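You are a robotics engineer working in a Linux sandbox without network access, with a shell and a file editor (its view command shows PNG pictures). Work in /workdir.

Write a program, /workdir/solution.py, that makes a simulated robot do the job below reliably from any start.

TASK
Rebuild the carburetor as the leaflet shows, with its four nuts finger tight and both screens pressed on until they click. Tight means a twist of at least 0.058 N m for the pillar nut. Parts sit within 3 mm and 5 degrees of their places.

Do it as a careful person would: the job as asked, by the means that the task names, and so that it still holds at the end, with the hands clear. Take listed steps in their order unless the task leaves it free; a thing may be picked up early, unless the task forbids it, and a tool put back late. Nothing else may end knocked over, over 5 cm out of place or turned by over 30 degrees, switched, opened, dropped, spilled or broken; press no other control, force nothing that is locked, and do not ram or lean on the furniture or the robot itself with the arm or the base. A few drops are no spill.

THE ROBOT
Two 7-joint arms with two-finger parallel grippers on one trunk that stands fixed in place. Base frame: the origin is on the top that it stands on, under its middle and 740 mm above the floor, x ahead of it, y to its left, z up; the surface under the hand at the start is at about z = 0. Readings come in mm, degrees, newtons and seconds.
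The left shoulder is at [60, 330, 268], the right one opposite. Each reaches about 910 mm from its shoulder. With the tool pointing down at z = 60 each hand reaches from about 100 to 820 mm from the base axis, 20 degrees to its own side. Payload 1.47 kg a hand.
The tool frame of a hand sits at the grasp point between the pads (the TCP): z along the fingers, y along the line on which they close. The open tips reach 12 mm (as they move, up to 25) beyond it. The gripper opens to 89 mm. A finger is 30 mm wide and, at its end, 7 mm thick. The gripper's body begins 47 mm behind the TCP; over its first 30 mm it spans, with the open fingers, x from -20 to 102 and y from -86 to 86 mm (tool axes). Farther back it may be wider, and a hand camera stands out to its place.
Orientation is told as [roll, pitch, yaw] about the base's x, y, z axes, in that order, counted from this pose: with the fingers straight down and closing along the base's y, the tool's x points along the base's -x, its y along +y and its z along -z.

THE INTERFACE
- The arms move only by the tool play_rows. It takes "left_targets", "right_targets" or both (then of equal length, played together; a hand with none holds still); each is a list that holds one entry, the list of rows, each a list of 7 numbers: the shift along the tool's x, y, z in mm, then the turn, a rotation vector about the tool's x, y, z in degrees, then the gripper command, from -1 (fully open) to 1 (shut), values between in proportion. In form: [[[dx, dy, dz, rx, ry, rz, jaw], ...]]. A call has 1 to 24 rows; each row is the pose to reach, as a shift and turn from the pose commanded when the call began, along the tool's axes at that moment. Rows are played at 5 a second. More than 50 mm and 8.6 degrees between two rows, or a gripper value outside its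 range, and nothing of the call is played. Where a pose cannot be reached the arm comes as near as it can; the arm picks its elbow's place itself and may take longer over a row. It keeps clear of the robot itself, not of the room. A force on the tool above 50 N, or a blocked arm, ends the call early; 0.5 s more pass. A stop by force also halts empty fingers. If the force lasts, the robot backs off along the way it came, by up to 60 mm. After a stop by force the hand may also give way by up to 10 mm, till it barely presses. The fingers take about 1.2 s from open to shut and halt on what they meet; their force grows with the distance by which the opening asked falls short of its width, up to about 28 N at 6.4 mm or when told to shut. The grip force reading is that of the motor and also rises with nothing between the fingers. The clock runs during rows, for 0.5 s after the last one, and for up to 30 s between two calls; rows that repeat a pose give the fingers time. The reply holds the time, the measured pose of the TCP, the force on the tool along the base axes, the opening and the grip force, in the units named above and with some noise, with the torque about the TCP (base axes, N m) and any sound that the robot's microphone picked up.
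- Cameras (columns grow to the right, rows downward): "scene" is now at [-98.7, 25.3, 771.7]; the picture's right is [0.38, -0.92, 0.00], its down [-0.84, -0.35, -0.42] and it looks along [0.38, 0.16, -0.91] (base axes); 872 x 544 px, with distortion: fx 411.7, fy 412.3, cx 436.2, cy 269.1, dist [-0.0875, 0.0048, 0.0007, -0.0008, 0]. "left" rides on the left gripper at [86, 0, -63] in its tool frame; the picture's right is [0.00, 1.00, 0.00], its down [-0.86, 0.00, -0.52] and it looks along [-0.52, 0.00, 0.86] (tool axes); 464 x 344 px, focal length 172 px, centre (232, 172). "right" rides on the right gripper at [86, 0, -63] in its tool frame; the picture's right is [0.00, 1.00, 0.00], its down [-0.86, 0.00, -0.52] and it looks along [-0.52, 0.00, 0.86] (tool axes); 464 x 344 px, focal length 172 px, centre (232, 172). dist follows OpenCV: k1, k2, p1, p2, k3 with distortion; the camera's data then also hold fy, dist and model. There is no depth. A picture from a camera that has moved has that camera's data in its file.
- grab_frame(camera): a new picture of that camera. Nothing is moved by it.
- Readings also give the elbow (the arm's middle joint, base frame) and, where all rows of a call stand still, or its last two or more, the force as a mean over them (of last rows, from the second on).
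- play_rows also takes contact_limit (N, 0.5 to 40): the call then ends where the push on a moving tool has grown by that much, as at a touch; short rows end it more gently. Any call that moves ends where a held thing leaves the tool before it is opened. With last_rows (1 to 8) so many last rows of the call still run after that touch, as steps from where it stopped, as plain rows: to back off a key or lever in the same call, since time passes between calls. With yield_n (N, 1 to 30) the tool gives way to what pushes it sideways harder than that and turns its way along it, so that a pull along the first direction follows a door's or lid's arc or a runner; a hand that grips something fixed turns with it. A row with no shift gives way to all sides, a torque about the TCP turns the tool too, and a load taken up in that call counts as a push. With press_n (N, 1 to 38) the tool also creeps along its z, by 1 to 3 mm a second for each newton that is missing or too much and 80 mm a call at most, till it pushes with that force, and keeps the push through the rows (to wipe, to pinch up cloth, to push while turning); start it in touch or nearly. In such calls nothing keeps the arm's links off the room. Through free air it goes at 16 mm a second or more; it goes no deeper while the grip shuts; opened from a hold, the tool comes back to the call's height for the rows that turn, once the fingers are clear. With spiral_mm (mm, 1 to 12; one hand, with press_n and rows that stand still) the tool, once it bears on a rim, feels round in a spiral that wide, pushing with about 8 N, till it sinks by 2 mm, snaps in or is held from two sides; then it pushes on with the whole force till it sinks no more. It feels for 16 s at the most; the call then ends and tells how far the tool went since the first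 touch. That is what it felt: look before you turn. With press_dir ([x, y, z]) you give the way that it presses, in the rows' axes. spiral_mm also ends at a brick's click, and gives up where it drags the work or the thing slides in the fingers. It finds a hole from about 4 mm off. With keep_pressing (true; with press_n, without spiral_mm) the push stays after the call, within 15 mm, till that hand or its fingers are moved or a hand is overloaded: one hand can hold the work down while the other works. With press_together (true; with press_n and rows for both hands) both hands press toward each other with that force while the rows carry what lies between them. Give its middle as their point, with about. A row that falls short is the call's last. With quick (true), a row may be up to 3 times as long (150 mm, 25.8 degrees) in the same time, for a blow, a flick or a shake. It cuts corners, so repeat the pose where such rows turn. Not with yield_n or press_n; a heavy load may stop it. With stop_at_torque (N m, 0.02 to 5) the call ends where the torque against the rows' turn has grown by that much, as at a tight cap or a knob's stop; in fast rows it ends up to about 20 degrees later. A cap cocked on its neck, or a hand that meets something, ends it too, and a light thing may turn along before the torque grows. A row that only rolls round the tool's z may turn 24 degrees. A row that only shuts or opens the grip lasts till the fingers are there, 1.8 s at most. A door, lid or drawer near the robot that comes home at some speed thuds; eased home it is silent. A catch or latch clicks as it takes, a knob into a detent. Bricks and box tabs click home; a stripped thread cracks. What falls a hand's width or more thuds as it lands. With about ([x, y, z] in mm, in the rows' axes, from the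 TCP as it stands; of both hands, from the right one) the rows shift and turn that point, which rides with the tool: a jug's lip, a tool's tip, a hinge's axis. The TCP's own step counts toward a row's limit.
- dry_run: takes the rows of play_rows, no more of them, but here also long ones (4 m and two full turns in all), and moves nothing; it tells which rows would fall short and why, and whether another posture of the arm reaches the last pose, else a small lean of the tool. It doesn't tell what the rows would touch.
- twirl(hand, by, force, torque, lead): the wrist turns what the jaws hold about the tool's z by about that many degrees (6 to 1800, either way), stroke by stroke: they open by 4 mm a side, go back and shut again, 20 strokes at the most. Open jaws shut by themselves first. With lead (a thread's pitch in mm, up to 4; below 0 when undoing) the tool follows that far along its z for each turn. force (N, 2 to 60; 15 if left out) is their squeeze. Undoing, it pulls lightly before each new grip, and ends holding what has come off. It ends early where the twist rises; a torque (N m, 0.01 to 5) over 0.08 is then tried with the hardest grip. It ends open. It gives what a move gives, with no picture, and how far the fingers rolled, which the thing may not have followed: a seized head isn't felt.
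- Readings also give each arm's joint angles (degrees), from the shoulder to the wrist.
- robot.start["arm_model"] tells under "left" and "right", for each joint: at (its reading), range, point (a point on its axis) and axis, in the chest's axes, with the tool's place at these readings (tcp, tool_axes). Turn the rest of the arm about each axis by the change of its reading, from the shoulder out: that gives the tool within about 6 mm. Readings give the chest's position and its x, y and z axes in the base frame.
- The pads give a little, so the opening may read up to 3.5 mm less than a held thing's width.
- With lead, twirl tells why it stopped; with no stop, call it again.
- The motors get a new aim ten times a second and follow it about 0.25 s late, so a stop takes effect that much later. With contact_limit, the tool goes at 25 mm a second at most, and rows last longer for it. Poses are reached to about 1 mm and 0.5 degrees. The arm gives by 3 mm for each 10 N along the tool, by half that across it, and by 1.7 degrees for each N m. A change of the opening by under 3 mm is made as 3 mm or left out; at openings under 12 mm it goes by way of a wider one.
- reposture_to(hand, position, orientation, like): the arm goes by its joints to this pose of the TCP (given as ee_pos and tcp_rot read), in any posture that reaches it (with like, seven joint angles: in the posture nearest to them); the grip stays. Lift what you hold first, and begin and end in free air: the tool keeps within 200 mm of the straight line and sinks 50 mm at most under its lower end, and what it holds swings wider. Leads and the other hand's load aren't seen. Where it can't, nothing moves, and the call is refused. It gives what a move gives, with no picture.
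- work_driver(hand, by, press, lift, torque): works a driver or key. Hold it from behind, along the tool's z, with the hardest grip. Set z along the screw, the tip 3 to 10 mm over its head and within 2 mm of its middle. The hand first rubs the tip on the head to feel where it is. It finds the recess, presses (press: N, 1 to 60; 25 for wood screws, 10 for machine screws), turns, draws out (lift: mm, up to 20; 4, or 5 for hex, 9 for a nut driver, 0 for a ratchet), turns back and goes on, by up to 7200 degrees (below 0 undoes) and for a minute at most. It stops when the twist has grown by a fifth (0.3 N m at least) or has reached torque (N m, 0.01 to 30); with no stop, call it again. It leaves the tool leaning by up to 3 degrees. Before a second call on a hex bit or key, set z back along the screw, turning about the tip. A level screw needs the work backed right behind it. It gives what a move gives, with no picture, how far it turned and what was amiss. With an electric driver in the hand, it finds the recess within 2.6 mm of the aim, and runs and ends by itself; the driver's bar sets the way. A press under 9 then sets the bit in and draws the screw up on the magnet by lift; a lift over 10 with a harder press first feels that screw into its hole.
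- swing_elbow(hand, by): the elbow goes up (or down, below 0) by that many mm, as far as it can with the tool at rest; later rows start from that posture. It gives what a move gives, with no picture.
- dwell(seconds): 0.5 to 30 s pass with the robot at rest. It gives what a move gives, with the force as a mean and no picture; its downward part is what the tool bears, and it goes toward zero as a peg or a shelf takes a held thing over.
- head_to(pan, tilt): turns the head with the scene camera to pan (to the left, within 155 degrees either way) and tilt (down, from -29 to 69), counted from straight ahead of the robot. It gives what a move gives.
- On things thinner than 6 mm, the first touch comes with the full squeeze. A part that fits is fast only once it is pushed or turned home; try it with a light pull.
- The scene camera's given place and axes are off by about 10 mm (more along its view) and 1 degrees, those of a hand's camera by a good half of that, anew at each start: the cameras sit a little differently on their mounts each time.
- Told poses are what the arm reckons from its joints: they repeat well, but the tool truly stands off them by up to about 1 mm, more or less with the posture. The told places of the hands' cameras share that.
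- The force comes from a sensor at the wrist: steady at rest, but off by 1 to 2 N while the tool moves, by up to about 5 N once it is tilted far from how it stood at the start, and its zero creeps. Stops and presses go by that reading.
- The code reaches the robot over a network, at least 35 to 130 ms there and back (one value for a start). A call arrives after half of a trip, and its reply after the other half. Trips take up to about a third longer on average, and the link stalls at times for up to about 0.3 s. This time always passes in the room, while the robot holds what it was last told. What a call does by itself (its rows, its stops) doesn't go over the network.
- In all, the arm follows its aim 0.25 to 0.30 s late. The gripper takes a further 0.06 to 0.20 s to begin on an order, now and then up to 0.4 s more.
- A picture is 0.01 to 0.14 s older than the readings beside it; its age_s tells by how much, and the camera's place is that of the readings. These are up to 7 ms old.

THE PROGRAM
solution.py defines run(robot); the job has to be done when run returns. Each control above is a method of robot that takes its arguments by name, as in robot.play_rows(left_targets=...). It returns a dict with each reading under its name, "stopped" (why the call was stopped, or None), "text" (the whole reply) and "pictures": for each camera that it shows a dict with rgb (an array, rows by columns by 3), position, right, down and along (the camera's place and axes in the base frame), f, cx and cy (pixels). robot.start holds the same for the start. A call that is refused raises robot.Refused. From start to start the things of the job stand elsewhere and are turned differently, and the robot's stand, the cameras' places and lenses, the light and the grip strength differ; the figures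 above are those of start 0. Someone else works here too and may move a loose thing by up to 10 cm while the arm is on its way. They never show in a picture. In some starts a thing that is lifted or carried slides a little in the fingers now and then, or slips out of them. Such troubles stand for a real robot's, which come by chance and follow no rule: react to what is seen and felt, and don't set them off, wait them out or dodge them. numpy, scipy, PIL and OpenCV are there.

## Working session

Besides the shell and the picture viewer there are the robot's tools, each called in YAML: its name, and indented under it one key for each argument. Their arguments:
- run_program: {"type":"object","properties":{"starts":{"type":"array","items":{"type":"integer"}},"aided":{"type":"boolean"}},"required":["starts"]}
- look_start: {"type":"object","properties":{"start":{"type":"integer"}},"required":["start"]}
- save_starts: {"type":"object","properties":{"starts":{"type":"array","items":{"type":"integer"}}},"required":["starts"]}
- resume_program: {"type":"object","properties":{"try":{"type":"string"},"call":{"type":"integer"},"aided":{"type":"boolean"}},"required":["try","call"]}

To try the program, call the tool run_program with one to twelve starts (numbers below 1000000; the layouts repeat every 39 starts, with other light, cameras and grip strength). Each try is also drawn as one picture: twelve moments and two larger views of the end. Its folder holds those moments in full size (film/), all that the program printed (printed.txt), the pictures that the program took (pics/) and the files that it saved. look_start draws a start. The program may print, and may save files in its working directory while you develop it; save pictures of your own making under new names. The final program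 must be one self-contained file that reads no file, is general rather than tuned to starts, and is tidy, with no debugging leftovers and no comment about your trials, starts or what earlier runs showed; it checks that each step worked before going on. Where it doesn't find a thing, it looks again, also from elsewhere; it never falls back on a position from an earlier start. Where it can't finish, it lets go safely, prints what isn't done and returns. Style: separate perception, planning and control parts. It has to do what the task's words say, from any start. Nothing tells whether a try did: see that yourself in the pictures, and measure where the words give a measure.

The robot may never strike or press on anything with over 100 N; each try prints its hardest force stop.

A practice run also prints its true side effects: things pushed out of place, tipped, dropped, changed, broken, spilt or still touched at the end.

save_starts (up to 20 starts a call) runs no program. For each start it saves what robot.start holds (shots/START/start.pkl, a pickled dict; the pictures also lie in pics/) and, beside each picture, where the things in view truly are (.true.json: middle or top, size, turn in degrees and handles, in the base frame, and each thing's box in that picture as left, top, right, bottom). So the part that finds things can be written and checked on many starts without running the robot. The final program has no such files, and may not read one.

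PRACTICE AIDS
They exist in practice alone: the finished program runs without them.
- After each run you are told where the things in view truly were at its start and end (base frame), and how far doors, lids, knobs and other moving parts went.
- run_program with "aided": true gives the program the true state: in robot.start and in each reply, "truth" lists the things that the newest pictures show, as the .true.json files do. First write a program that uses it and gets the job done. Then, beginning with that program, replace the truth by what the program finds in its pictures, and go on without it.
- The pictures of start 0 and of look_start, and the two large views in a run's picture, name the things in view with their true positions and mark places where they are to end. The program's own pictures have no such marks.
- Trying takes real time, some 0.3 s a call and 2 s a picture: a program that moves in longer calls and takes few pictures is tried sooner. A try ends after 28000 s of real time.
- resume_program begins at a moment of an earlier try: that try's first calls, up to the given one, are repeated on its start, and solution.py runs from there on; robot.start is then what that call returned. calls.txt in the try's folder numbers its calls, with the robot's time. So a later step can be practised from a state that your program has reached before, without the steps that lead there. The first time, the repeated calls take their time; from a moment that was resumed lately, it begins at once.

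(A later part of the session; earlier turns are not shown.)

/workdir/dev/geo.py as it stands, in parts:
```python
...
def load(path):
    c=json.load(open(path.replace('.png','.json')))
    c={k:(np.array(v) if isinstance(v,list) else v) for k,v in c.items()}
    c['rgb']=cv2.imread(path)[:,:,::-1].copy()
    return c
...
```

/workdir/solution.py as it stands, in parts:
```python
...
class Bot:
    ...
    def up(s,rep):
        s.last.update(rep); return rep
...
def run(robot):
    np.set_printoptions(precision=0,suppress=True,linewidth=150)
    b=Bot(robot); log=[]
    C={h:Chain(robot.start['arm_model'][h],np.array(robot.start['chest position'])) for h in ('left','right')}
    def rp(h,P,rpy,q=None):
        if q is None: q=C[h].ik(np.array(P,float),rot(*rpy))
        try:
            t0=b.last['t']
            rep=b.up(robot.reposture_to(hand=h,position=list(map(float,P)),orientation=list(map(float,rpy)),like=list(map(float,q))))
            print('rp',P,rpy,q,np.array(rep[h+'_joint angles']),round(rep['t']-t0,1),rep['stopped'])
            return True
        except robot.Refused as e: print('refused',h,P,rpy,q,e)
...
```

run_program:
  starts: [0]

```text
start 0: the program ran to its end; ended at 55 s after 114 calls; force stops 0; side effects: none; picture: runs/007_start0/film.png
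truly, at the start (base frame, mm): choke tube middle [87.0, 16.0, 13.0], turned 43.0 degrees; choke tube middle [426.0, 14.0, 13.0], turned 94.0 degrees; booster venturi middle [97.0, -218.0, 12.0], turned -141.0 degrees; booster venturi middle [138.0, 116.0, 12.0], turned -144.0 degrees; emulsion tube middle [391.0, -120.0, 28.0], turned -79.0 degrees; emulsion tube middle [400.0, -165.0, 28.0], turned -70.0 degrees; idle jet middle [348.0, -47.0, 14.0], turned 28.0 degrees; idle jet middle [283.0, -221.0, 14.0], turned -119.0 degrees; fuel float middle [168.0, -233.0, 17.0], turned 99.0 degrees; pump spring middle [127.0, -155.0, 10.0], turned -80.0 degrees; pump plunger middle [132.0, -102.0, 18.0], turned 76.0 degrees; carburetor cover middle [267.0, 281.0, 17.0], turned 10.0 degrees; air trumpet middle [240.0, 405.0, 18.0], turned -90.0 degrees; air trumpet middle [434.0, 477.0, 18.0], turned -162.0 degrees; pillar nut middle [173.0, 478.0, 25.0], turned -115.0 degrees; pillar nut middle [391.0, 195.0, 25.0], turned -154.0 degrees
truly, at the end (base frame, mm): choke tube middle [87.0, 16.0, 13.0], turned 43.0 degrees; choke tube middle [426.0, 14.0, 13.0], turned 94.0 degrees; booster venturi middle [97.0, -218.0, 12.0], turned -141.0 degrees; booster venturi middle [138.0, 116.0, 12.0], turned -144.0 degrees; emulsion tube middle [391.0, -120.0, 28.0], turned -79.0 degrees; emulsion tube middle [400.0, -165.0, 28.0], turned -70.0 degrees; idle jet middle [348.0, -47.0, 14.0], turned 28.0 degrees; idle jet middle [283.0, -221.0, 14.0], turned -119.0 degrees; fuel float middle [168.0, -233.0, 17.0], turned 99.0 degrees; pump spring middle [127.0, -155.0, 10.0], turned -80.0 degrees; pump plunger middle [132.0, -102.0, 18.0], turned 76.0 degrees; carburetor cover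 middle [267.0, 281.0, 17.0], turned 10.0 degrees; air trumpet middle [240.0, 405.0, 18.0], turned -90.0 degrees; air trumpet middle [434.0, 477.0, 18.0], turned -162.0 degrees; pillar nut middle [173.0, 478.0, 25.0], turned -115.0 degrees; pillar nut middle [391.0, 195.0, 25.0], turned -154.0 degrees
'-', '-']
40 125 ['-', '-', '-', '-', '-', '-', '-', '-', '-', '-']
40 150 ['alt', '-', 'alt', 'alt', 'alt', 'alt', 'alt', '-', 'alt', '-']
40 180 ['OK', 'OK', 'OK', 'OK', 'OK', 'OK', 'OK', 'OK', 'OK', 'alt']
40 205 ['OK', 'OK', 'OK', 'OK', 'OK', 'OK', 'OK', 'OK', 'OK', 'OK']
26.631775379180908
(87, 16) ['-', 'OK', 'OK', '-', '-', 'OK', 'OK', 'OK', 'OK', '-', '-', 'alt']
(53, 94) ['OK', 'OK', '-', 'OK', 'OK', 'OK', 'OK', 'OK', 'OK', 'OK', 'alt', 'alt']
(111, 36) ['OK', 'OK', 'OK', 'OK', 'OK', 'OK', 'OK', 'OK', 'OK', 'OK', 'OK', 'OK']
refused left [ 60. 200. 150.] [0, 0, 90] [  44.  -40.   27.  161. -160.  -57.  144.] it found no way there; nothing moved
rp [ 60. 200. 150.] [0, 0, 140] [137. -40. -28. 162. 159. -57. -93.] [136. -40. -27. 162. 160. -57. -94.] 8.1 None
   100 [ 60. 200. 101.] [137. -32. -31. 166. 157. -45. -94.] [166. 392. 539.]
   45 [ 60. 200.  45.] [141. -19. -38. 168. 156. -28. -95.] [123. 339. 559.]
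   100 [ 60. 200. 100.] [137. -32. -31. 166. 157. -45. -93.] [164. 391. 540.]
   200 [ 60. 200. 200.] [136. -44. -23. 156. 162. -67. -95.] [195. 433. 512.]
refused left [ 60. 160. 150.] [0, 0, 90] [  39.  -31.   35.  155. -158.  -54.  147.] it found no way there; nothing moved
rp [ 60. 160. 150.] [0, 0, 170] [138. -30. -34. 154. 160. -53. -69.] [141. -31. -35. 154. 158. -54. -67.] 1.4 None
   100 [ 60. 161. 100.] [142. -23. -40. 158. 158. -42. -68.] [143. 352. 553.]
   45 [ 60. 160.  45.] [150. -10. -52. 160. 163. -27. -77.] [ 99. 305. 562.]
   100 [ 60. 160. 100.] [142. -24. -39. 159. 158. -42. -68.] [143. 354. 553.]
   200 [ 60. 160. 200.] [141. -36. -32. 149. 160. -64. -67.] [183. 395. 531.]
   200 [250. 151. 221.] [137. -45. -61. 134. 140. -76. -94.] [230. 425. 493.]
rp [350, 330, 250] [0, 0, 180] [  0. -37.   0. 146.  -0.  71.   0.] [  0. -37.  -0. 146.  -0.  71.  -0.] 4.0 None
   [301.  81. 219.] [ 13. -27.  29. 141.  14.  64.  33.] [-35. 326. 550.]
   [448. 499. 202.] [-10.  -8. -13. 129.  -2.  58. -22.] [ 70. 344. 565.]
   [450. 501. 100.] [-10.   3. -14. 136.   1.  40. -24.] [125. 354. 558.]
   [450. 500. 220.] [-10.  -8. -13. 127.  -2.  61. -22.] [ 67. 343. 565.]
   [299.  80. 222.] [ 14. -27.  29. 141.  14.  64.  34.] [-37. 328. 549.]
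   [150.  82. 220.] [ 28. -52.  34. 152.  27.  76.  43.] [-133.  400.  483.]
   [150.  80.  81.] [ 28. -35.  50. 166.  38.  45.  43.] [-82. 360. 528.]
   [151.  80. 220.] [ 28. -52.  34. 152.  27.  76.  44.] [-133.  400.  483.]
   [299.  79. 220.] [ 12. -28.  31. 141.  15.  64.  34.] [-39. 325. 549.]
```

```bash
cd /workdir/runs; cat 007*/printed.txt | cut -c1-250
```

```text
rp [300, -500, 350] [0, 0, 0] [-35. -36.   0. 128.  -0.  87. 145.] [-36. -36.   0. 129.   0.  87. 144.] 6.4 None
rp [350, 330, 250] [0, 0, 180] [  0. -37.   0. 146.  -0.  71.   0.] [ -0. -37.   0. 146.   0.  71.  -0.] 3.8 None
40 105 ['-', '-', '-', '-', '-', '-', '-', '-', '-', '-']
40 125 ['-', '-', '-', '-', '-', '-', '-', '-', '-', '-']
40 150 ['alt', '-', 'alt', 'alt', 'alt', 'alt', 'alt', '-', 'alt', '-']
40 180 ['OK', 'OK', 'OK', 'OK', 'OK', 'OK', 'OK', 'OK', 'OK', 'alt']
40 205 ['OK', 'OK', 'OK', 'OK', 'OK', 'OK', 'OK', 'OK', 'OK', 'OK']
26.631775379180908
(87, 16) ['-', 'OK', 'OK', '-', '-', 'OK', 'OK', 'OK', 'OK', '-', '-', 'alt']
(53, 94) ['OK', 'OK', '-', 'OK', 'OK', 'OK', 'OK', 'OK', 'OK', 'OK', 'alt', 'alt']
(111, 36) ['OK', 'OK', 'OK', 'OK', 'OK', 'OK', 'OK', 'OK', 'OK', 'OK', 'OK', 'OK']
refused left [ 60. 200. 150.] [0, 0, 90] [  44.  -40.   27.  161. -160.  -57.  144.] it found no way there; nothing moved
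rp [ 60. 200. 150.] [0, 0, 140] [137. -40. -28. 162. 159. -57. -93.] [136. -40. -27. 162. 160. -57. -94.] 8.1 None
   100 [ 60. 200. 101.] [137. -32. -31. 166. 157. -45. -94.] [166. 392. 539.]
   45 [ 60. 200.  45.] [141. -19. -38. 168. 156. -28. -95.] [123. 339. 559.]
   100 [ 60. 200. 100.] [137. -32. -31. 166. 157. -45. -93.] [164. 391. 540.]
   200 [ 60. 200. 200.] [136. -44. -23. 156. 162. -67. -95.] [195. 433. 512.]
refused left [ 60. 160. 150.] [0, 0, 90] [  39.  -31.   35.  155. -158.  -54.  147.] it found no way there; nothing moved
rp [ 60. 160. 150.] [0, 0, 170] [138. -30. -34. 154. 160. -53. -69.] [141. -31. -35. 154. 158. -54. -67.] 1.4 None
   100 [ 60. 161. 100.] [142. -23. -40. 158. 158. -42. -68.] [143. 352. 553.]
   45 [ 60. 160.  45.] [150. -10. -52. 160. 163. -27. -77.] [ 99. 305. 562.]
   100 [ 60. 160. 100.] [142. -24. -39. 159. 158. -42. -68.] [143. 354. 553.]
   200 [ 60. 160. 200.] [141. -36. -32. 149. 160. -64. -67.] [183. 395. 531.]
   200 [250. 151. 221.] [137. -45. -61. 134. 140. -76. -94.] [230. 425. 493.]
rp [350, 330, 250] [0, 0, 180] [  0. -37.   0. 146.  -0.  71.   0.] [  0. -37.  -0. 146.  -0.  71.  -0.] 4.0 None
   [301.  81. 219.] [ 13. -27.  29. 141.  14.  64.  33.] [-35. 326. 550.]
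   [448. 499. 202.] [-10.  -8. -13. 129.  -2.  58. -22.] [ 70. 344. 565.]
   [450. 501. 100.] [-10.   3. -14. 136.   1.  40. -24.] [125. 354. 558.]
   [450. 500. 220.] [-10.  -8. -13. 127.  -2.  61. -22.] [ 67. 343. 565.]
   [299.  80. 222.] [ 14. -27.  29. 141.  14.  64.  34.] [-37. 328. 549.]
   [150.  82. 220.] [ 28. -52.  34. 152.  27.  76.  43.] [-133.  400.  483.]
   [150.  80.  81.] [ 28. -35.  50. 166.  38.  45.  43.] [-82. 360. 528.]
   [151.  80. 220.] [ 28. -52.  34. 152.  27.  76.  44.] [-133.  400.  483.]
   [299.  79. 220.] [ 12. -28.  31. 141.  15.  64.  34.] [-39. 325. 549.]
```

```bash
cd /workdir/dev
cat > p0_head.py <<'E'
"""Rebuilds the carburetor: finds the body and its parts, then fits them in the leaflet's order.

Lengths are in mm and angles in degrees. A pose is a 4 x 4 matrix in the robot's base frame.
"""
from dataclasses import dataclass, field

import cv2
import numpy as np
from scipy.spatial.transform import Rotation

# ======================================================================================
# Geometry
# ======================================================================================

UP = np.array([0.0, 0.0, 1.0])


def unit(v):
    return v / np.maximum(np.linalg.norm(v, axis=-1, keepdims=True), 1e-12)


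def wrap(angle, period=360):
    return (angle + period / 2) % period - period / 2


def pose_of(position=(0, 0, 0), axes=np.eye(3)):
    pose = np.eye(4)
    pose[:3, :3], pose[:3, 3] = axes, position
    return pose


def shift(x=0.0, y=0.0, z=0.0):
    return pose_of((x, y, z))


def turn(x=0.0, y=0.0, z=0.0):
    """The turn by a rotation vector."""
    return pose_of(axes=Rotation.from_rotvec([x, y, z], degrees=True).as_matrix())


def inverse(pose):
    return pose_of(-pose[:3, :3].T @ pose[:3, 3], pose[:3, :3].T)


def carry(pose, points):
    return np.asarray(points, float) @ pose[:3, :3].T + pose[:3, 3]


def nudged(pose, step):
    """The pose shifted by step[:3] and turned about its own origin by step[3:], in the outer axes."""
    return pose_of(pose[:3, 3] + step[:3], turn(*step[3:6])[:3, :3] @ pose[:3, :3])


def rotation_vector(pose):
    return Rotation.from_matrix(pose[:3, :3]).as_rotvec(degrees=True)


def heading(pose):
    return np.degrees(np.arctan2(pose[1, 0], pose[0, 0]))


def lean(pose):
    """The angle between a pose's z and the vertical, either way up."""
    return np.degrees(np.arccos(min(1.0, abs(pose[2, 2]))))


def apart(a, b):
    """The level distance between two poses."""
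    return float(np.linalg.norm(a[:2, 3] - b[:2, 3]))


class Box:
    """A solid between two corners."""

    def __init__(self, low, high):
        self.middle, self.half = np.add(low, high) / 2, np.abs(np.subtract(high, low)) / 2

    def distance(self, points):
        d = np.abs(points - self.middle) - self.half
        return np.linalg.norm(np.maximum(d, 0), axis=-1) + np.minimum(d.max(-1), 0)

    def blocks(self, eye, points):
        """Which points the box hides from the eye."""
        way = points - eye
        way = np.where(np.abs(way) < 1e-9, 1e-9, way)
        a, b = (self.middle - self.half - eye) / way, (self.middle + self.half - eye) / way
        enter, leave = np.minimum(a, b).max(-1), np.maximum(a, b).min(-1)
        return (enter < leave) & (enter < 1) & (leave > 0)


class Drum:
    """An upright cylinder, cone or tube."""

    def __init__(self, radius, foot, top, bore=0.0, top_radius=None, at=(0, 0)):
        self.radius, self.foot, self.top, self.bore, self.at = radius, foot, top, bore, np.array(at, float)
        self.top_radius = radius if top_radius is None else top_radius

    def distance(self, points):
        r, z = np.linalg.norm(points[..., :2] - self.at, axis=-1), points[..., 2]
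        side = r - np.interp(z, (self.foot, self.top), (self.radius, self.top_radius))
        if self.bore:
            side = np.maximum(side, self.bore - r)
        end = np.maximum(self.foot - z, z - self.top)
        return np.hypot(np.maximum(side, 0), np.maximum(end, 0)) + np.minimum(np.maximum(side, end), 0)


E
cat > p1_shape.py <<'E'
# ======================================================================================
# What the things look like
# ======================================================================================

DARK_INSIDE, DARK_OUTSIDE, EITHER = 1, -1, 0


def ring(radius, z, at=(0, 0), shade=EITHER, skip=0.0):
    """Edge samples round a level circle: rows of point, tangent and the side that is darker."""
    a = np.linspace(0, 2 * np.pi, int(np.clip(radius * 3, 16, 48)), endpoint=False) + 0.05
    a = a[np.abs(np.sin(a)) >= skip]
    o = np.zeros_like(a)
    return np.c_[at[0] + radius * np.cos(a), at[1] + radius * np.sin(a), o + z, -np.sin(a), np.cos(a), o, o + shade]


def line(start, end, shade=EITHER, pitch=3.0):
    start, way = np.array(start, float), np.subtract(end, start)
    count = max(2, round(np.linalg.norm(way) / pitch))
    points = start + way * ((np.arange(count) + 0.5) / count)[:, None]
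    return np.c_[points, np.tile([*unit(way), shade], (count, 1))]


def frame(x0, x1, y0, y1, z, corner=0.0, shade=EITHER, pitch=3.0):
    """Edge samples along a level rectangle, without its rounded corners."""
    c = corner
    sides = [((x0 + c, y0), (x1 - c, y0)), ((x1, y0 + c), (x1, y1 - c)),
             ((x1 - c, y1), (x0 + c, y1)), ((x0, y1 - c), (x0, y0 + c))]
    return np.vstack([line((*a, z), (*b, z), shade, pitch) for a, b in sides])


class Shape:
    """The solids that make up a thing, and the edges that a camera can see on it."""

    def __init__(self, solids, edges, walls=()):
        self.solids, self.edges, self.walls = solids, np.vstack(edges), walls

    def distance(self, points):
        return np.min([solid.distance(points) for solid in self.solids], axis=0)

    def seen_from(self, eye):
        """The fixed edges and the flanks of round walls that the thing itself doesn't hide."""
        edges = [self.edges]
        for radius, foot, top, shade in self.walls:
            spread = np.arccos(min(1.0, radius / max(np.hypot(*eye[:2]), 1e-6)))
            for side in (1, -1):
                a = np.arctan2(eye[1], eye[0]) + side * spread
                ends = [(radius * np.cos(a), radius * np.sin(a), z) for z in (foot, top)]
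                edges.append(line(*ends[::side], shade, 2.0))
        edges = np.vstack(edges)
        steps = np.geomspace(0.8, 70, 20)[:, None, None]
        rays = edges[:, :3] + steps * unit(eye - edges[:, :3])
        return edges[self.distance(rays).min(0) > -0.25]


E
cat > p3_view.py <<'E'
# ======================================================================================
# Perception
# ======================================================================================

class View:
    """One picture with the pose of its camera, and of the hand that carries it."""

    def __init__(self, picture, camera, tool=None, gap=0.0):
        self.camera, self.tool, self.gap = camera, tool, gap
        self.focal = np.array([picture["f"], picture.get("fy", picture["f"])])
        self.centre = np.array([picture["cx"], picture["cy"]]) - 0.5
        self.lens = np.array([[self.focal[0], 0, self.centre[0]], [0, self.focal[1], self.centre[1]], [0, 0, 1]])
        rgb = np.ascontiguousarray(picture["rgb"])
        if "dist" in picture:
            rgb = cv2.undistort(rgb, self.lens, np.asarray(picture["dist"], float))
        self.size = np.array(rgb.shape[1::-1])
        self.tone = cv2.GaussianBlur(np.log(rgb.astype(np.float32) + TONE_FLOOR), (0, 0), 0.6)
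        self.grain = edge_field(self.tone)
        self.screens = []
        if tool is not None:
            self.screens = [(inverse(tool), box) for box in finger_boxes(gap)]

    def pixels(self, in_camera):
        return in_camera[..., :2] / np.maximum(in_camera[..., 2:], 1.0) * self.focal + self.centre

    def project(self, points):
        return self.pixels(carry(inverse(self.camera), points))

    def shows(self, points, border=4):
        """Which points lie in the picture with nothing known in front of them."""
        uv = self.project(points)
        good = ((uv > border) & (uv < self.size - 1 - border)).all(-1)
        for to_box, box in self.screens:
            good &= ~box.blocks(carry(to_box, self.camera[:3, 3]), carry(to_box, points))
        return good

    def outline(self, shape, pose):
        """The visible edge samples of a shape, with their pixels and the normals there."""
        edges = shape.seen_from(carry(inverse(pose), self.camera[:3, 3]))
        edges = edges[self.shows(carry(pose, edges[:, :3]))]
        uv = self.project(carry(pose, edges[:, :3]))
        along = unit(self.project(carry(pose, edges[:, :3] + 0.1 * edges[:, 3:6])) - uv)
        return edges, uv, along[:, ::-1] * [-1, 1]

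    def match(self, shape, pose, reach):
        """For each visible edge sample, the picture's best edge within reach pixels across it."""
        edges, uv, normal = self.outline(shape, pose)
        if not len(edges):
            return np.zeros((0, 3)), np.zeros((0, 2)), np.zeros((0, 2)), np.zeros(0)
        offsets = np.arange(-reach - 0.5, reach + 0.51, 0.25)
        across = uv[:, None] + normal[:, None] * offsets[:, None]
        beside = normal[:, None, ::-1] * [1, -1]
        profile = sum(sample(self.tone, across + k * beside, cv2.INTER_CUBIC) for k in (-0.8, 0, 0.8)) / 3
        step, offsets = profile[:, 4:] - profile[:, :-4], offsets[2:-2]
        strength = np.sqrt((step ** 2).mean(-1))
        strength[step.mean(-1) * edges[:, 6:] < 0] = 0
        peak = np.zeros_like(strength, bool)
        peak[:, 1:-1] = (strength[:, 1:-1] >= strength[:, :-2]) & (strength[:, 1:-1] > strength[:, 2:])
        best = (peak * strength * np.exp(-(offsets / reach) ** 2)).argmax(1)
        rows = np.flatnonzero(peak[np.arange(len(best)), best])
        left, middle, right = (strength[rows, best[rows] + k] for k in (-1, 0, 1))
        offset = offsets[best[rows]] + 0.125 * (left - right) / (left - 2 * middle + right)
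        weight = middle ** 2 / (middle ** 2 + (2 * FAINT_EDGE) ** 2)
        return edges[rows, :3], uv[rows] + normal[rows] * offset[:, None], normal[rows], weight


TONE_FLOOR = 30.0
FAINT_EDGE = 0.025


def sample(image, uv, how=cv2.INTER_LINEAR):
    """The image's values at a two-dimensional table of pixels."""
    return cv2.remap(image, uv.astype(np.float32), None, how, borderMode=cv2.BORDER_REPLICATE)


def edge_field(tone, faint=FAINT_EDGE):
    """Each pixel's edge direction as a doubled angle, of length near 1 on a clear edge."""
    gx, gy = (cv2.Sobel(tone, cv2.CV_32F, *order, scale=1 / 8) for order in ((1, 0), (0, 1)))
    xx, yy, xy = (gx * gx).mean(-1), (gy * gy).mean(-1), (gx * gy).mean(-1)
    return np.dstack([xx - yy, 2 * xy]) / (xx + yy + faint ** 2)[..., None]


def doubled(normal):
    return np.stack([normal[..., 0] ** 2 - normal[..., 1] ** 2, 2 * normal[..., 0] * normal[..., 1]], -1)


def support(views, shape, pose, shifts=np.zeros((1, 3))):
    """How well the pictures' edges bear out a shape, up to 1, for each of some shifts of its pose."""
    total, count = np.zeros(len(shifts)), 0
    for view in views:
        edges, _, normal = view.outline(shape, pose)
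        if len(edges):
            uv = view.project(carry(pose, edges[:, :3]) + shifts[:, None])
            total += (sample(view.grain, uv) * doubled(normal)).sum((1, 2))
            count += len(edges)
    return total / max(count, 0.25 * len(shape.edges) * len(views), 1)


def align(views, shape, placed, spread, reaches):
    """Fits unknowns with the given spreads to the edges; placed(x, view) gives the poses of camera and shape."""
    spread = np.asarray(spread, float)
    x, free = np.zeros(len(spread)), np.flatnonzero(spread)

    def misses(x):
        parts = []
        for view, (points, uv, normal, _) in zip(views, matches):
            camera, pose = placed(x, view)
            parts.append(((view.pixels(carry(inverse(camera) @ pose, points)) - uv) * normal).sum(1))
        return np.concatenate(parts)

    for reach in reaches:
        matches = []
        for view in views:
            camera, pose = placed(x, view)
            matches.append(view.match(shape, view.camera @ inverse(camera) @ pose, reach))
        weight, miss = np.concatenate([m[3] for m in matches]), misses(x)
        slope = np.stack([(misses(x + 0.01 * np.eye(len(x))[k]) - miss) / 0.01 for k in free], 1)
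        step, scale = np.zeros(len(free)), max(0.45, reach / 4)
        for _ in range(6):
            w = weight / (scale ** 2 + (miss + slope @ step) ** 2) / 4
            normal_matrix = slope.T @ (slope * w[:, None]) + np.diag(spread[free] ** -2.0)
            step = -np.linalg.solve(normal_matrix, slope.T @ (w * miss) + x[free] / spread[free] ** 2)
        x[free] += step
    return x


def refine(views, shape, pose, spread, reaches=(3, 2, 1.5, 1.5)):
    """The pose near the given one that fits the pictures best."""
    return nudged(pose, align(views, shape, lambda x, view: (view.camera, nudged(pose, x)), spread, reaches))


def search(views, shape, pose, reach, pitch=1.0, yaws=(0,)):
    """The best supported pose within a level reach of the given one, and its support."""
    steps = np.arange(-round(reach / pitch), round(reach / pitch) + 1) * pitch
    shifts = np.stack(np.meshgrid(steps, steps, [0.0]), -1).reshape(-1, 3)
    scores = np.array([support(views, shape, nudged(pose, [0, 0, 0, 0, 0, yaw]), shifts) for yaw in yaws])
    i, j = np.unravel_index(scores.argmax(), scores.shape)
    return nudged(pose, [*shifts[j], 0, 0, yaws[i]]), scores[i, j]


E
cat > p2_hand.py <<'E'
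# The hand: its camera's nominal place, and how far the fingertips reach beyond the TCP.
CAMERA_MOUNT = pose_of((86, 0, -63), np.array([[0, 1, 0], [-0.8567, 0, -0.5158], [-0.5158, 0, 0.8567]]).T)
HAND_DOWN = turn(y=180)
FULL_GAP = 88.8


def tip_reach(gap):
    return float(np.interp(gap, (0, 22, 44, 56, 67, 78, FULL_GAP), (24.6, 25.2, 24.1, 22.4, 19.7, 16.3, 12.0)))


def finger_boxes(gap):
    """The fingers and their links in the tool frame."""
    tip, inner = tip_reach(gap), gap / 2
    return [box for side in (1, -1) for box in (
        Box((-15.5, side * (inner - 0.3), tip - 11), (15.5, side * (inner + 8), tip + 0.5)),
        Box((-15.5, side * (inner - 0.3), tip - 44), (15.5, side * (inner + 14), tip - 9)),
        Box((-17, side * (inner + 2), -75), (17, side * (inner + 24), tip - 40)))]


E
cat > dv.py <<'E'
import sys,pickle,glob,json,os
os.environ.setdefault('OMP_NUM_THREADS','1')
for f in sorted(glob.glob('/workdir/dev/p[0-9]*.py')): exec(compile(open(f).read(),f,'exec'))
np.set_printoptions(precision=2,suppress=True,linewidth=170)
def told(c): return pose_of(c['position'],np.array([c['right'],c['down'],c['along']]).T)
M0={'right':[-3.75,-7.6,9.5,.48,.08,-.26],'left':[1.76,-3.57,.67,-.17,-.7,-.07]}
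def oldview(l):
    tag,h,(p,R),c=l[:4]; Rt=told(c)[:3,:3]@CAMERA_MOUNT[:3,:3].T; tool=pose_of(p,Rt); m=M0[h]
    v=View(c,tool@shift(*m[:3])@CAMERA_MOUNT@turn(*m[3:]),tool,88.8); v.rgb=c['rgb']; return v
def rgb_of(v): return np.clip(np.exp(v.tone)-TONE_FLOOR,0,255).astype(np.uint8) if not hasattr(v,'rgb') else v.rgb
def crop(v,P,w,items=(),size=300,gamma=.75,label=None):
    u=v.project(np.array(P,float)); d=carry(inverse(v.camera),P)[2]; s=size/2/(w*v.focal[0]/max(d,10))
    M=np.array([[-s,0,size/2+s*u[0]],[0,-s,size/2+s*u[1]]])
    im=cv2.warpAffine(np.ascontiguousarray(rgb_of(v)),M,(size,size),flags=cv2.INTER_CUBIC); im=(255*(im/255.)**gamma).astype(np.uint8)
    for k,(sh,pose) in enumerate(items):
        for q in v.outline(sh,pose)[1]: cv2.circle(im,tuple(((M[:,:2]@q+M[:,2])*8).astype(int)),7,[(0,255,0),(255,0,255),(0,255,255)][k%3],-1,cv2.LINE_AA,3)
    if label: cv2.putText(im,label,(2,13),0,.45,(255,255,0))
    return im
def sheet(ims,n=6,path='/tmp/m.png'):
    ims=list(ims)
    while len(ims)%n: ims.append(ims[0]*0)
    cv2.imwrite(path,np.vstack([np.hstack(ims[i:i+n]) for i in range(0,len(ims),n)])[:,:,::-1])
E
cat > /tmp/a.py <<'E'
exec(open('dv.py').read())
L=pickle.load(open('../runs/005_start0/log.pkl','rb'))
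V={i:oldview(l) for i,l in enumerate(L)}
def ortho(v,C,z,w,yaw=0,size=360):
    U,W=np.meshgrid(*[np.linspace(-w,w,size)]*2)
    P=carry(shift(*C)@turn(z=yaw),np.stack([U,-W,0*U+z],-1))
    im=sample(v.rgb,v.project(P),cv2.INTER_CUBIC); im=(255*(im/255.)**.7).astype(np.uint8)
    st=10 if w>25 else 5
    for k in np.arange(-(w//st)*st,w,st):
        j=int(round((k+w)/2/w*(size-1))); im[j,::3]=im[::3,j]=(255,0,0) if k else (0,255,0)
    return im
def side(v,C,w,zc,size=360):
    e=unit((v.camera[:3,3]-[*C,0])*[1,1,0]); t=np.cross(UP,e)
    U,W=np.meshgrid(*[np.linspace(-w,w,size)]*2); P=np.array([*C,zc])+U[...,None]*t-W[...,None]*UP
    im=sample(v.rgb,v.project(P),cv2.INTER_CUBIC); im=(255*(im/255.)**.7).astype(np.uint8)
    for k in np.arange(-(w//5)*5,w,5):
        j=int(round((k+w)/2/w*(size-1))); im[j,::3]=im[::3,j]=(255,0,0) if k else (0,255,0)
    return im
R={}
for n,ids,C,r,z in [('booster',(8,9,10),(138,116),18,24),('choke',(11,12),(426,14),18,26),('emul',(13,14,15),(391,-120),5,52),('jet',(16,17,18),(283,-221),4,28),('screen',(19,20,21),(248,-120),26,10),('spring',(24,25),(127,-155),7,20),('plunger',(26,27),(132,-102),5.5,36),('nut',(30,31),(391,195),6.4,46),('trumpet',(37,38,39),(434,477),24,36)]:
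    vs=[V[i] for i in ids]; sh=Shape([Drum(1,-50,-49)],[ring(r,z)])
    p,s=search(vs,sh,shift(*C),14 if n=='screen' else 2,.5); p=refine(vs,sh,p,[5,5,5,0,0,0]); R[n]=p[:2,3]; print(n,p[:3,3],s)
sheet([ortho(V[8],R['booster'],24,25,-144),ortho(V[10],R['booster'],24,25,-144),ortho(V[12],R['choke'],26,25),ortho(V[23],(168,-233),30,40,99),ortho(V[22],(168,-233),30,40,99),
 side(V[14],R['emul'],25,35),side(V[17],R['jet'],20,15),side(V[26],R['plunger'],25,20),side(V[30],R['nut'],30,25),side(V[20],R['screen'],35,10),
 ortho(V[37],R['trumpet'],4,55,-162),ortho(V[38],R['trumpet'],4,55,-162),side(V[38],R['trumpet'],30,20),ortho(V[28],(267,281),5,80,10),ortho(V[29],(267,281),5,80,10)],5)
E
python3 - < /tmp/a.py
```

```text
booster [138.56 117.15  -1.19] 0.749106327783584
choke [425.21  13.21  -0.3 ] 0.860570865513488
emul [ 391.06 -119.21    0.15] 0.6962848049782324
jet [ 283.03 -220.81   -0.49] 0.7599046882607587
screen [ 257.01 -126.15    1.05] 0.6080811603481318
spring [ 125.6  -153.85   -0.77] 0.6142011393609499
plunger [ 131.96 -102.23   -0.69] 0.6163744202263542
nut [390.27 193.46  -0.66] 0.7109564565511072
trumpet [435.18 476.56   0.42] 0.8626275701121611
```

View /tmp/m.png

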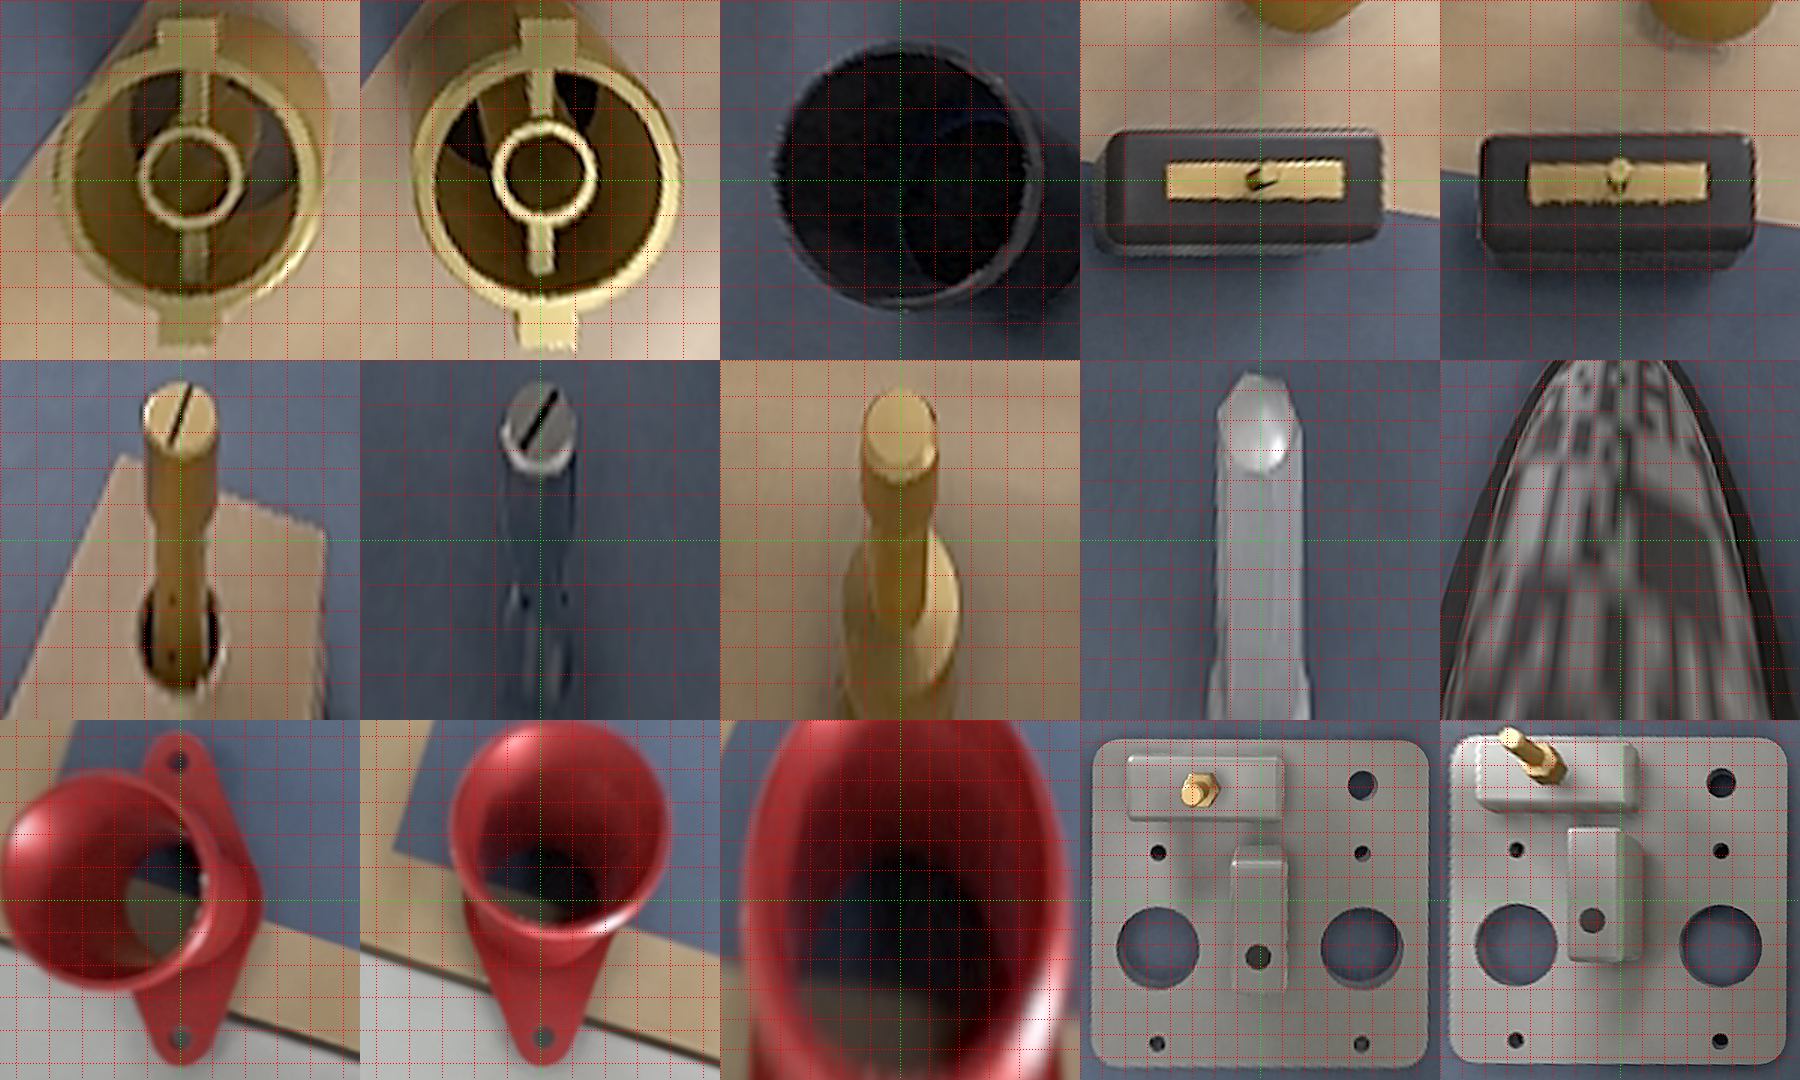

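```bash
cd /workdir/dev; cat > /tmp/a.py <<'E'
exec(open('dv.py').read())
from scipy.optimize import minimize
L=pickle.load(open('../runs/005_start0/log.pkl','rb'))
V={i:oldview(l) for i,l in enumerate(L)}
def sharp(vs,sh,pose,each=False):
    t=0;n=0
    for v in vs:
        e,uv,nm=v.outline(sh,pose)
        if not len(e): continue
        from scipy.ndimage import map_coordinates as mc
        f=lambda q:np.stack([mc(v.tone[...,c],q[:,::-1].T,order=1) for c in range(3)],1)
        d=f(uv+.6*nm)-f(uv-.6*nm); s=np.sqrt((d*d).mean(1))*(d.mean(1)*e[:,6]>=0); t+=np.sqrt(s+.01).sum(); n+=len(e)
    return t/max(n,1)
def hexa(r,z): 
    c=[(r*np.cos(a),r*np.sin(a),z) for a in np.radians(np.arange(0,420,60))]; return np.vstack([line(a,b,0,1.7) for a,b in zip(c,c[1:])])
def m_choke(p): return Shape([Drum(p['R'],0,p['h'],16.5)],[ring(p['R'],p['h'],shade=1),ring(p['R'],p['f'],shade=1)],[(p['R'],1,25,1)])
def m_booster(p): return Shape([Drum(p['R'],0,23.5,p['r']),Drum(p['c'],4,p['hc'],p['ci'])],[ring(p['r'],p['h'],shade=1,skip=.2),ring(p['R'],p['ho'],skip=.3),ring(p['R'],p['f']),ring(p['c'],p['hc'],shade=-1,skip=.35),ring(p['ci'],p['hc'],shade=1)]+[line((s*19,t*p['w'],p['h']),(s*p['L'],t*p['w'],p['h']),0,1.3) for s in (1,-1) for t in (1,-1)]+[line((s*p['L'],-3.5,p['h']),(s*p['L'],3.5,p['h']),0,1.5) for s in (1,-1)],[(p['R'],1,22,0)])
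def m_emul(p): return Shape([Drum(p['R'],p['n'],48),Drum(p['s'],0,40),Drum(14,-4,p['k'],6)],[ring(p['R'],p['h'],shade=-1),ring(p['b'],p['k'],shade=1)],[(p['R'],36,47,0),(p['s'],18,31,0)])
def m_jet(p): return Shape([Drum(p['R'],14,28),Drum(p['R'],0,6)],[ring(p['R'],p['h'],shade=-1)],[(p['R'],16,27,0)])
def m_screen(p): return Shape([Drum(p['R'],0,p['h'])],[ring(p['R'],p['h'],shade=1),ring(p['R'],p['f'],shade=1),ring(p['m'],p['hm'],shade=-1)])
def m_spring(p): return Shape([Drum(7,0,20,6)],[ring(p['R'],p['h'],shade=-1),ring(p['r'],p['h'],shade=1)],[(7.3,1,19,0)])
def m_plunger(p): return Shape([Drum(p['R'],p['n'],36),Drum(p['s'],0,30),Drum(p['P'],0,p['ph'])],[ring(p['R'],p['h'],shade=-1),ring(p['P'],p['ph']),ring(p['P'],p['f'],shade=1)],[(p['R'],27,35,1),(p['s'],12,23,1)])
def m_nut(p): return Shape([Drum(5.5,0,46),Drum(p['F'],0,p['fh'])],[hexa(p['R'],p['h']),ring(p['F'],p['fh'])],[(6,4,44,0)])
def m_trumpet(p):
    e=[ring(p['R'],p['h'])]
    for s in (1,-1):
        e+=[ring(p['r'],p['t'],(s*p['d'],0))]; q=ring(p['e'],p['t'],(s*p['d'],0)); e+=[q[s*q[:,0]>p['d']+2]]
        for t in (1,-1): e+=[line((s*8,t*p['w'],p['t']),(s*(p['d']+2.5),t*p['e']*.95,p['t']))]
    return Shape([Drum(19,0,22,17),Drum(19,22,36,0,24.5)],e)
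def m_float(p): return Shape([Box((-33,-14,0),(33,14,28))],[frame(-p['a'],p['a'],-p['b'],p['b'],p['h'],1,-1,2),frame(-p['A'],p['A'],-p['B'],p['B'],p['H'],5,1),frame(-33,33,-14,14,p['f'],5,1)])
def m_cover(p):
    t=p['t']; e=[frame(p['x0'],p['x1'],-p['Y'],p['Y'],t,12,pitch=5),ring(p['pr'],t,(p['px'],p['py']),1),ring(p['dr'],p['bh'],(p['dx'],0),1),frame(p['b0'],p['b1'],-p['bw'],p['bw'],p['bh']-1,3)]
    for s in (1,-1): e+=[ring(p['R'],t,(0,s*p['y']),1)]+[ring(p['sr'],t,(k*p['d'],s*p['y']),1) for k in (1,-1)]
    return Shape([Box((-5,-10,0),(44,10,p['bh']-1)),Box((56,-10,0),(84,56,12))],e)
ims=[]
for n,f,ids,C,yaw,w,p in [
 ('choke',m_choke,(11,12),(425.5,13.5),0,30,dict(R=18.4,h=25.3,f=.7)),
 ('booster',m_booster,(8,9,10),(138,116.5),-54,30,dict(R=18.4,r=15.3,h=24,ho=23,f=.7,c=7,ci=5.2,hc=24,w=4,L=23)),
 ('emul',m_emul,(13,14,15),(391,-119.3,4),0,28,dict(R=5,n=34,h=47.5,s=3.5,b=5.5,k=16)),
 ('jet',m_jet,(16,17,18),(283,-220.8),0,20,dict(R=4,h=27.5)),
 ('screen',m_screen,(19,20,21),(257,-126),0,38,dict(R=27,h=11,f=0,m=23,hm=13)),
 ('spring',m_spring,(24,25),(126,-154),0,20,dict(R=7.4,r=5.8,h=19.3)),
 ('plunger',m_plunger,(26,27),(132,-102),0,25,dict(R=5.3,n=26,h=35.5,s=3.5,P=8,ph=9,f=.5)),
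 ('nut',m_nut,(30,31),(390.5,194),-154,32,dict(R=6.4,h=46,F=7.4,fh=1.5)),
 ('trumpet',m_trumpet,(37,38,39),(435,476.5),-72,58,dict(R=24.3,h=35.5,r=3.3,t=4,d=42,e=8.5,w=21)),
 ('float',m_float,(22,23),(168,-233),99,45,dict(a=20,b=4.5,h=29,A=32.5,B=13.5,H=26,f=2)),
 ('cover',m_cover,(28,29),(267+20*np.sin(np.radians(10)),281-20*np.cos(np.radians(10))),100,95,dict(t=5,x0=-52,x1=92,Y=74,pr=6.5,px=72,py=-44.7,dr=5,dx=10,bh=22,b0=-7,b1=45,bw=11,R=18,y=44.8,sr=3.4,d=42))]:
    vs=[V[i] for i in ids]; K=list(p); P0=shift(*C)@turn(z=yaw); x0=np.array([p[k] for k in K],float)
    P0,_=search(vs,f(p),P0,2.5,.5,np.arange(-30,31,3) if n=='nut' else (-1,0,1)); 
    def ob(x): return -sharp(vs,f(dict(zip(K,x[3:]))),nudged(P0,[x[0],x[1],0,0,0,x[2]]))+2e-4*((x[3:]-x0)**2).sum()/len(K)**.5
    x=np.r_[0,0,0,x0]; best=ob(x)
    for st in (1,.5,.25,.12):
        for rep in range(3):
            for i in range(len(x)):
                for s in (st,-st):
                    y=x.copy(); y[i]+=s; c=ob(y)
                    if c<best: best,x=c,y
    P=nudged(P0,[x[0],x[1],0,0,0,x[2]]); q=dict(zip(K,x[3:])); print(n,P[:3,3],round(heading(P),1),{k:round(float(a),1) for k,a in q.items()})
    ims+=[crop(v,carry(P,[20 if n=='cover' else 0,0,{'emul':30,'nut':25,'plunger':18}.get(n,12)]),w,[(f(q),P)]) for v in vs[:2]]
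sheet(ims)
E
time python3 - < /tmp/a.py
```

```text
choke [425.75  13.25   0.  ] -0.6 {'R': 18.3, 'h': 25.5, 'f': 0.6}
booster [137.62 116.5    0.  ] -54.0 {'R': 15.6, 'r': 15.7, 'h': 24.7, 'ho': 24.8, 'f': 1.4, 'c': 7.4, 'ci': 5.7, 'hc': 22.8, 'w': 3.9, 'L': 22.2}
emul [ 391.12 -119.3     4.  ] 0.6 {'R': 5.1, 'n': 34.0, 'h': 48.1, 's': 3.6, 'b': 6.0, 'k': 18.6}
jet [ 283.  -220.8    0. ] -4.6 {'R': 4.1, 'h': 27.5}
screen [ 256.   -128.38    0.  ] 2.9 {'R': 28.0, 'h': 12.0, 'f': 0.4, 'm': 23.1, 'hm': 15.6}
spring [ 127.25 -155.      0.  ] 0.4 {'R': 6.2, 'r': 7.4, 'h': 19.2}
plunger [ 131.87 -102.25    0.  ] -1.1 {'R': 5.3, 'n': 26.1, 'h': 34.5, 's': 4.0, 'P': 7.9, 'ph': 12.4, 'f': 1.2}
nut [389.25 195.     0.  ] -129.0 {'R': 5.4, 'h': 46.9, 'F': 7.2, 'fh': 0.0}
trumpet [434.38 477.     0.  ] -71.6 {'R': 24.7, 'h': 35.2, 'r': 2.8, 't': 5.0, 'd': 42.0, 'e': 8.5, 'w': 23.5}
float [ 168.38 -233.88    0.  ] 99.5 {'a': 19.6, 'b': 4.0, 'h': 29.9, 'A': 32.5, 'B': 13.5, 'H': 26.0, 'f': -3.6}
cover [270.6 260.8   0. ] 99.8 {'t': 6.5, 'x0': -51.9, 'x1': 91.9, 'Y': 74.1, 'pr': 6.5, 'px': 72.0, 'py': -45.0, 'dr': 4.9, 'dx': 9.9, 'bh': 24.1, 'b0': -5.5, 'b1': 45.5, 'bw': 11.0, 'R': 18.2, 'y': 44.9, 'sr': 3.5, 'd': 41.9}
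real	0m7.478s
user	0m7.102s
sys	0m0.217s
```

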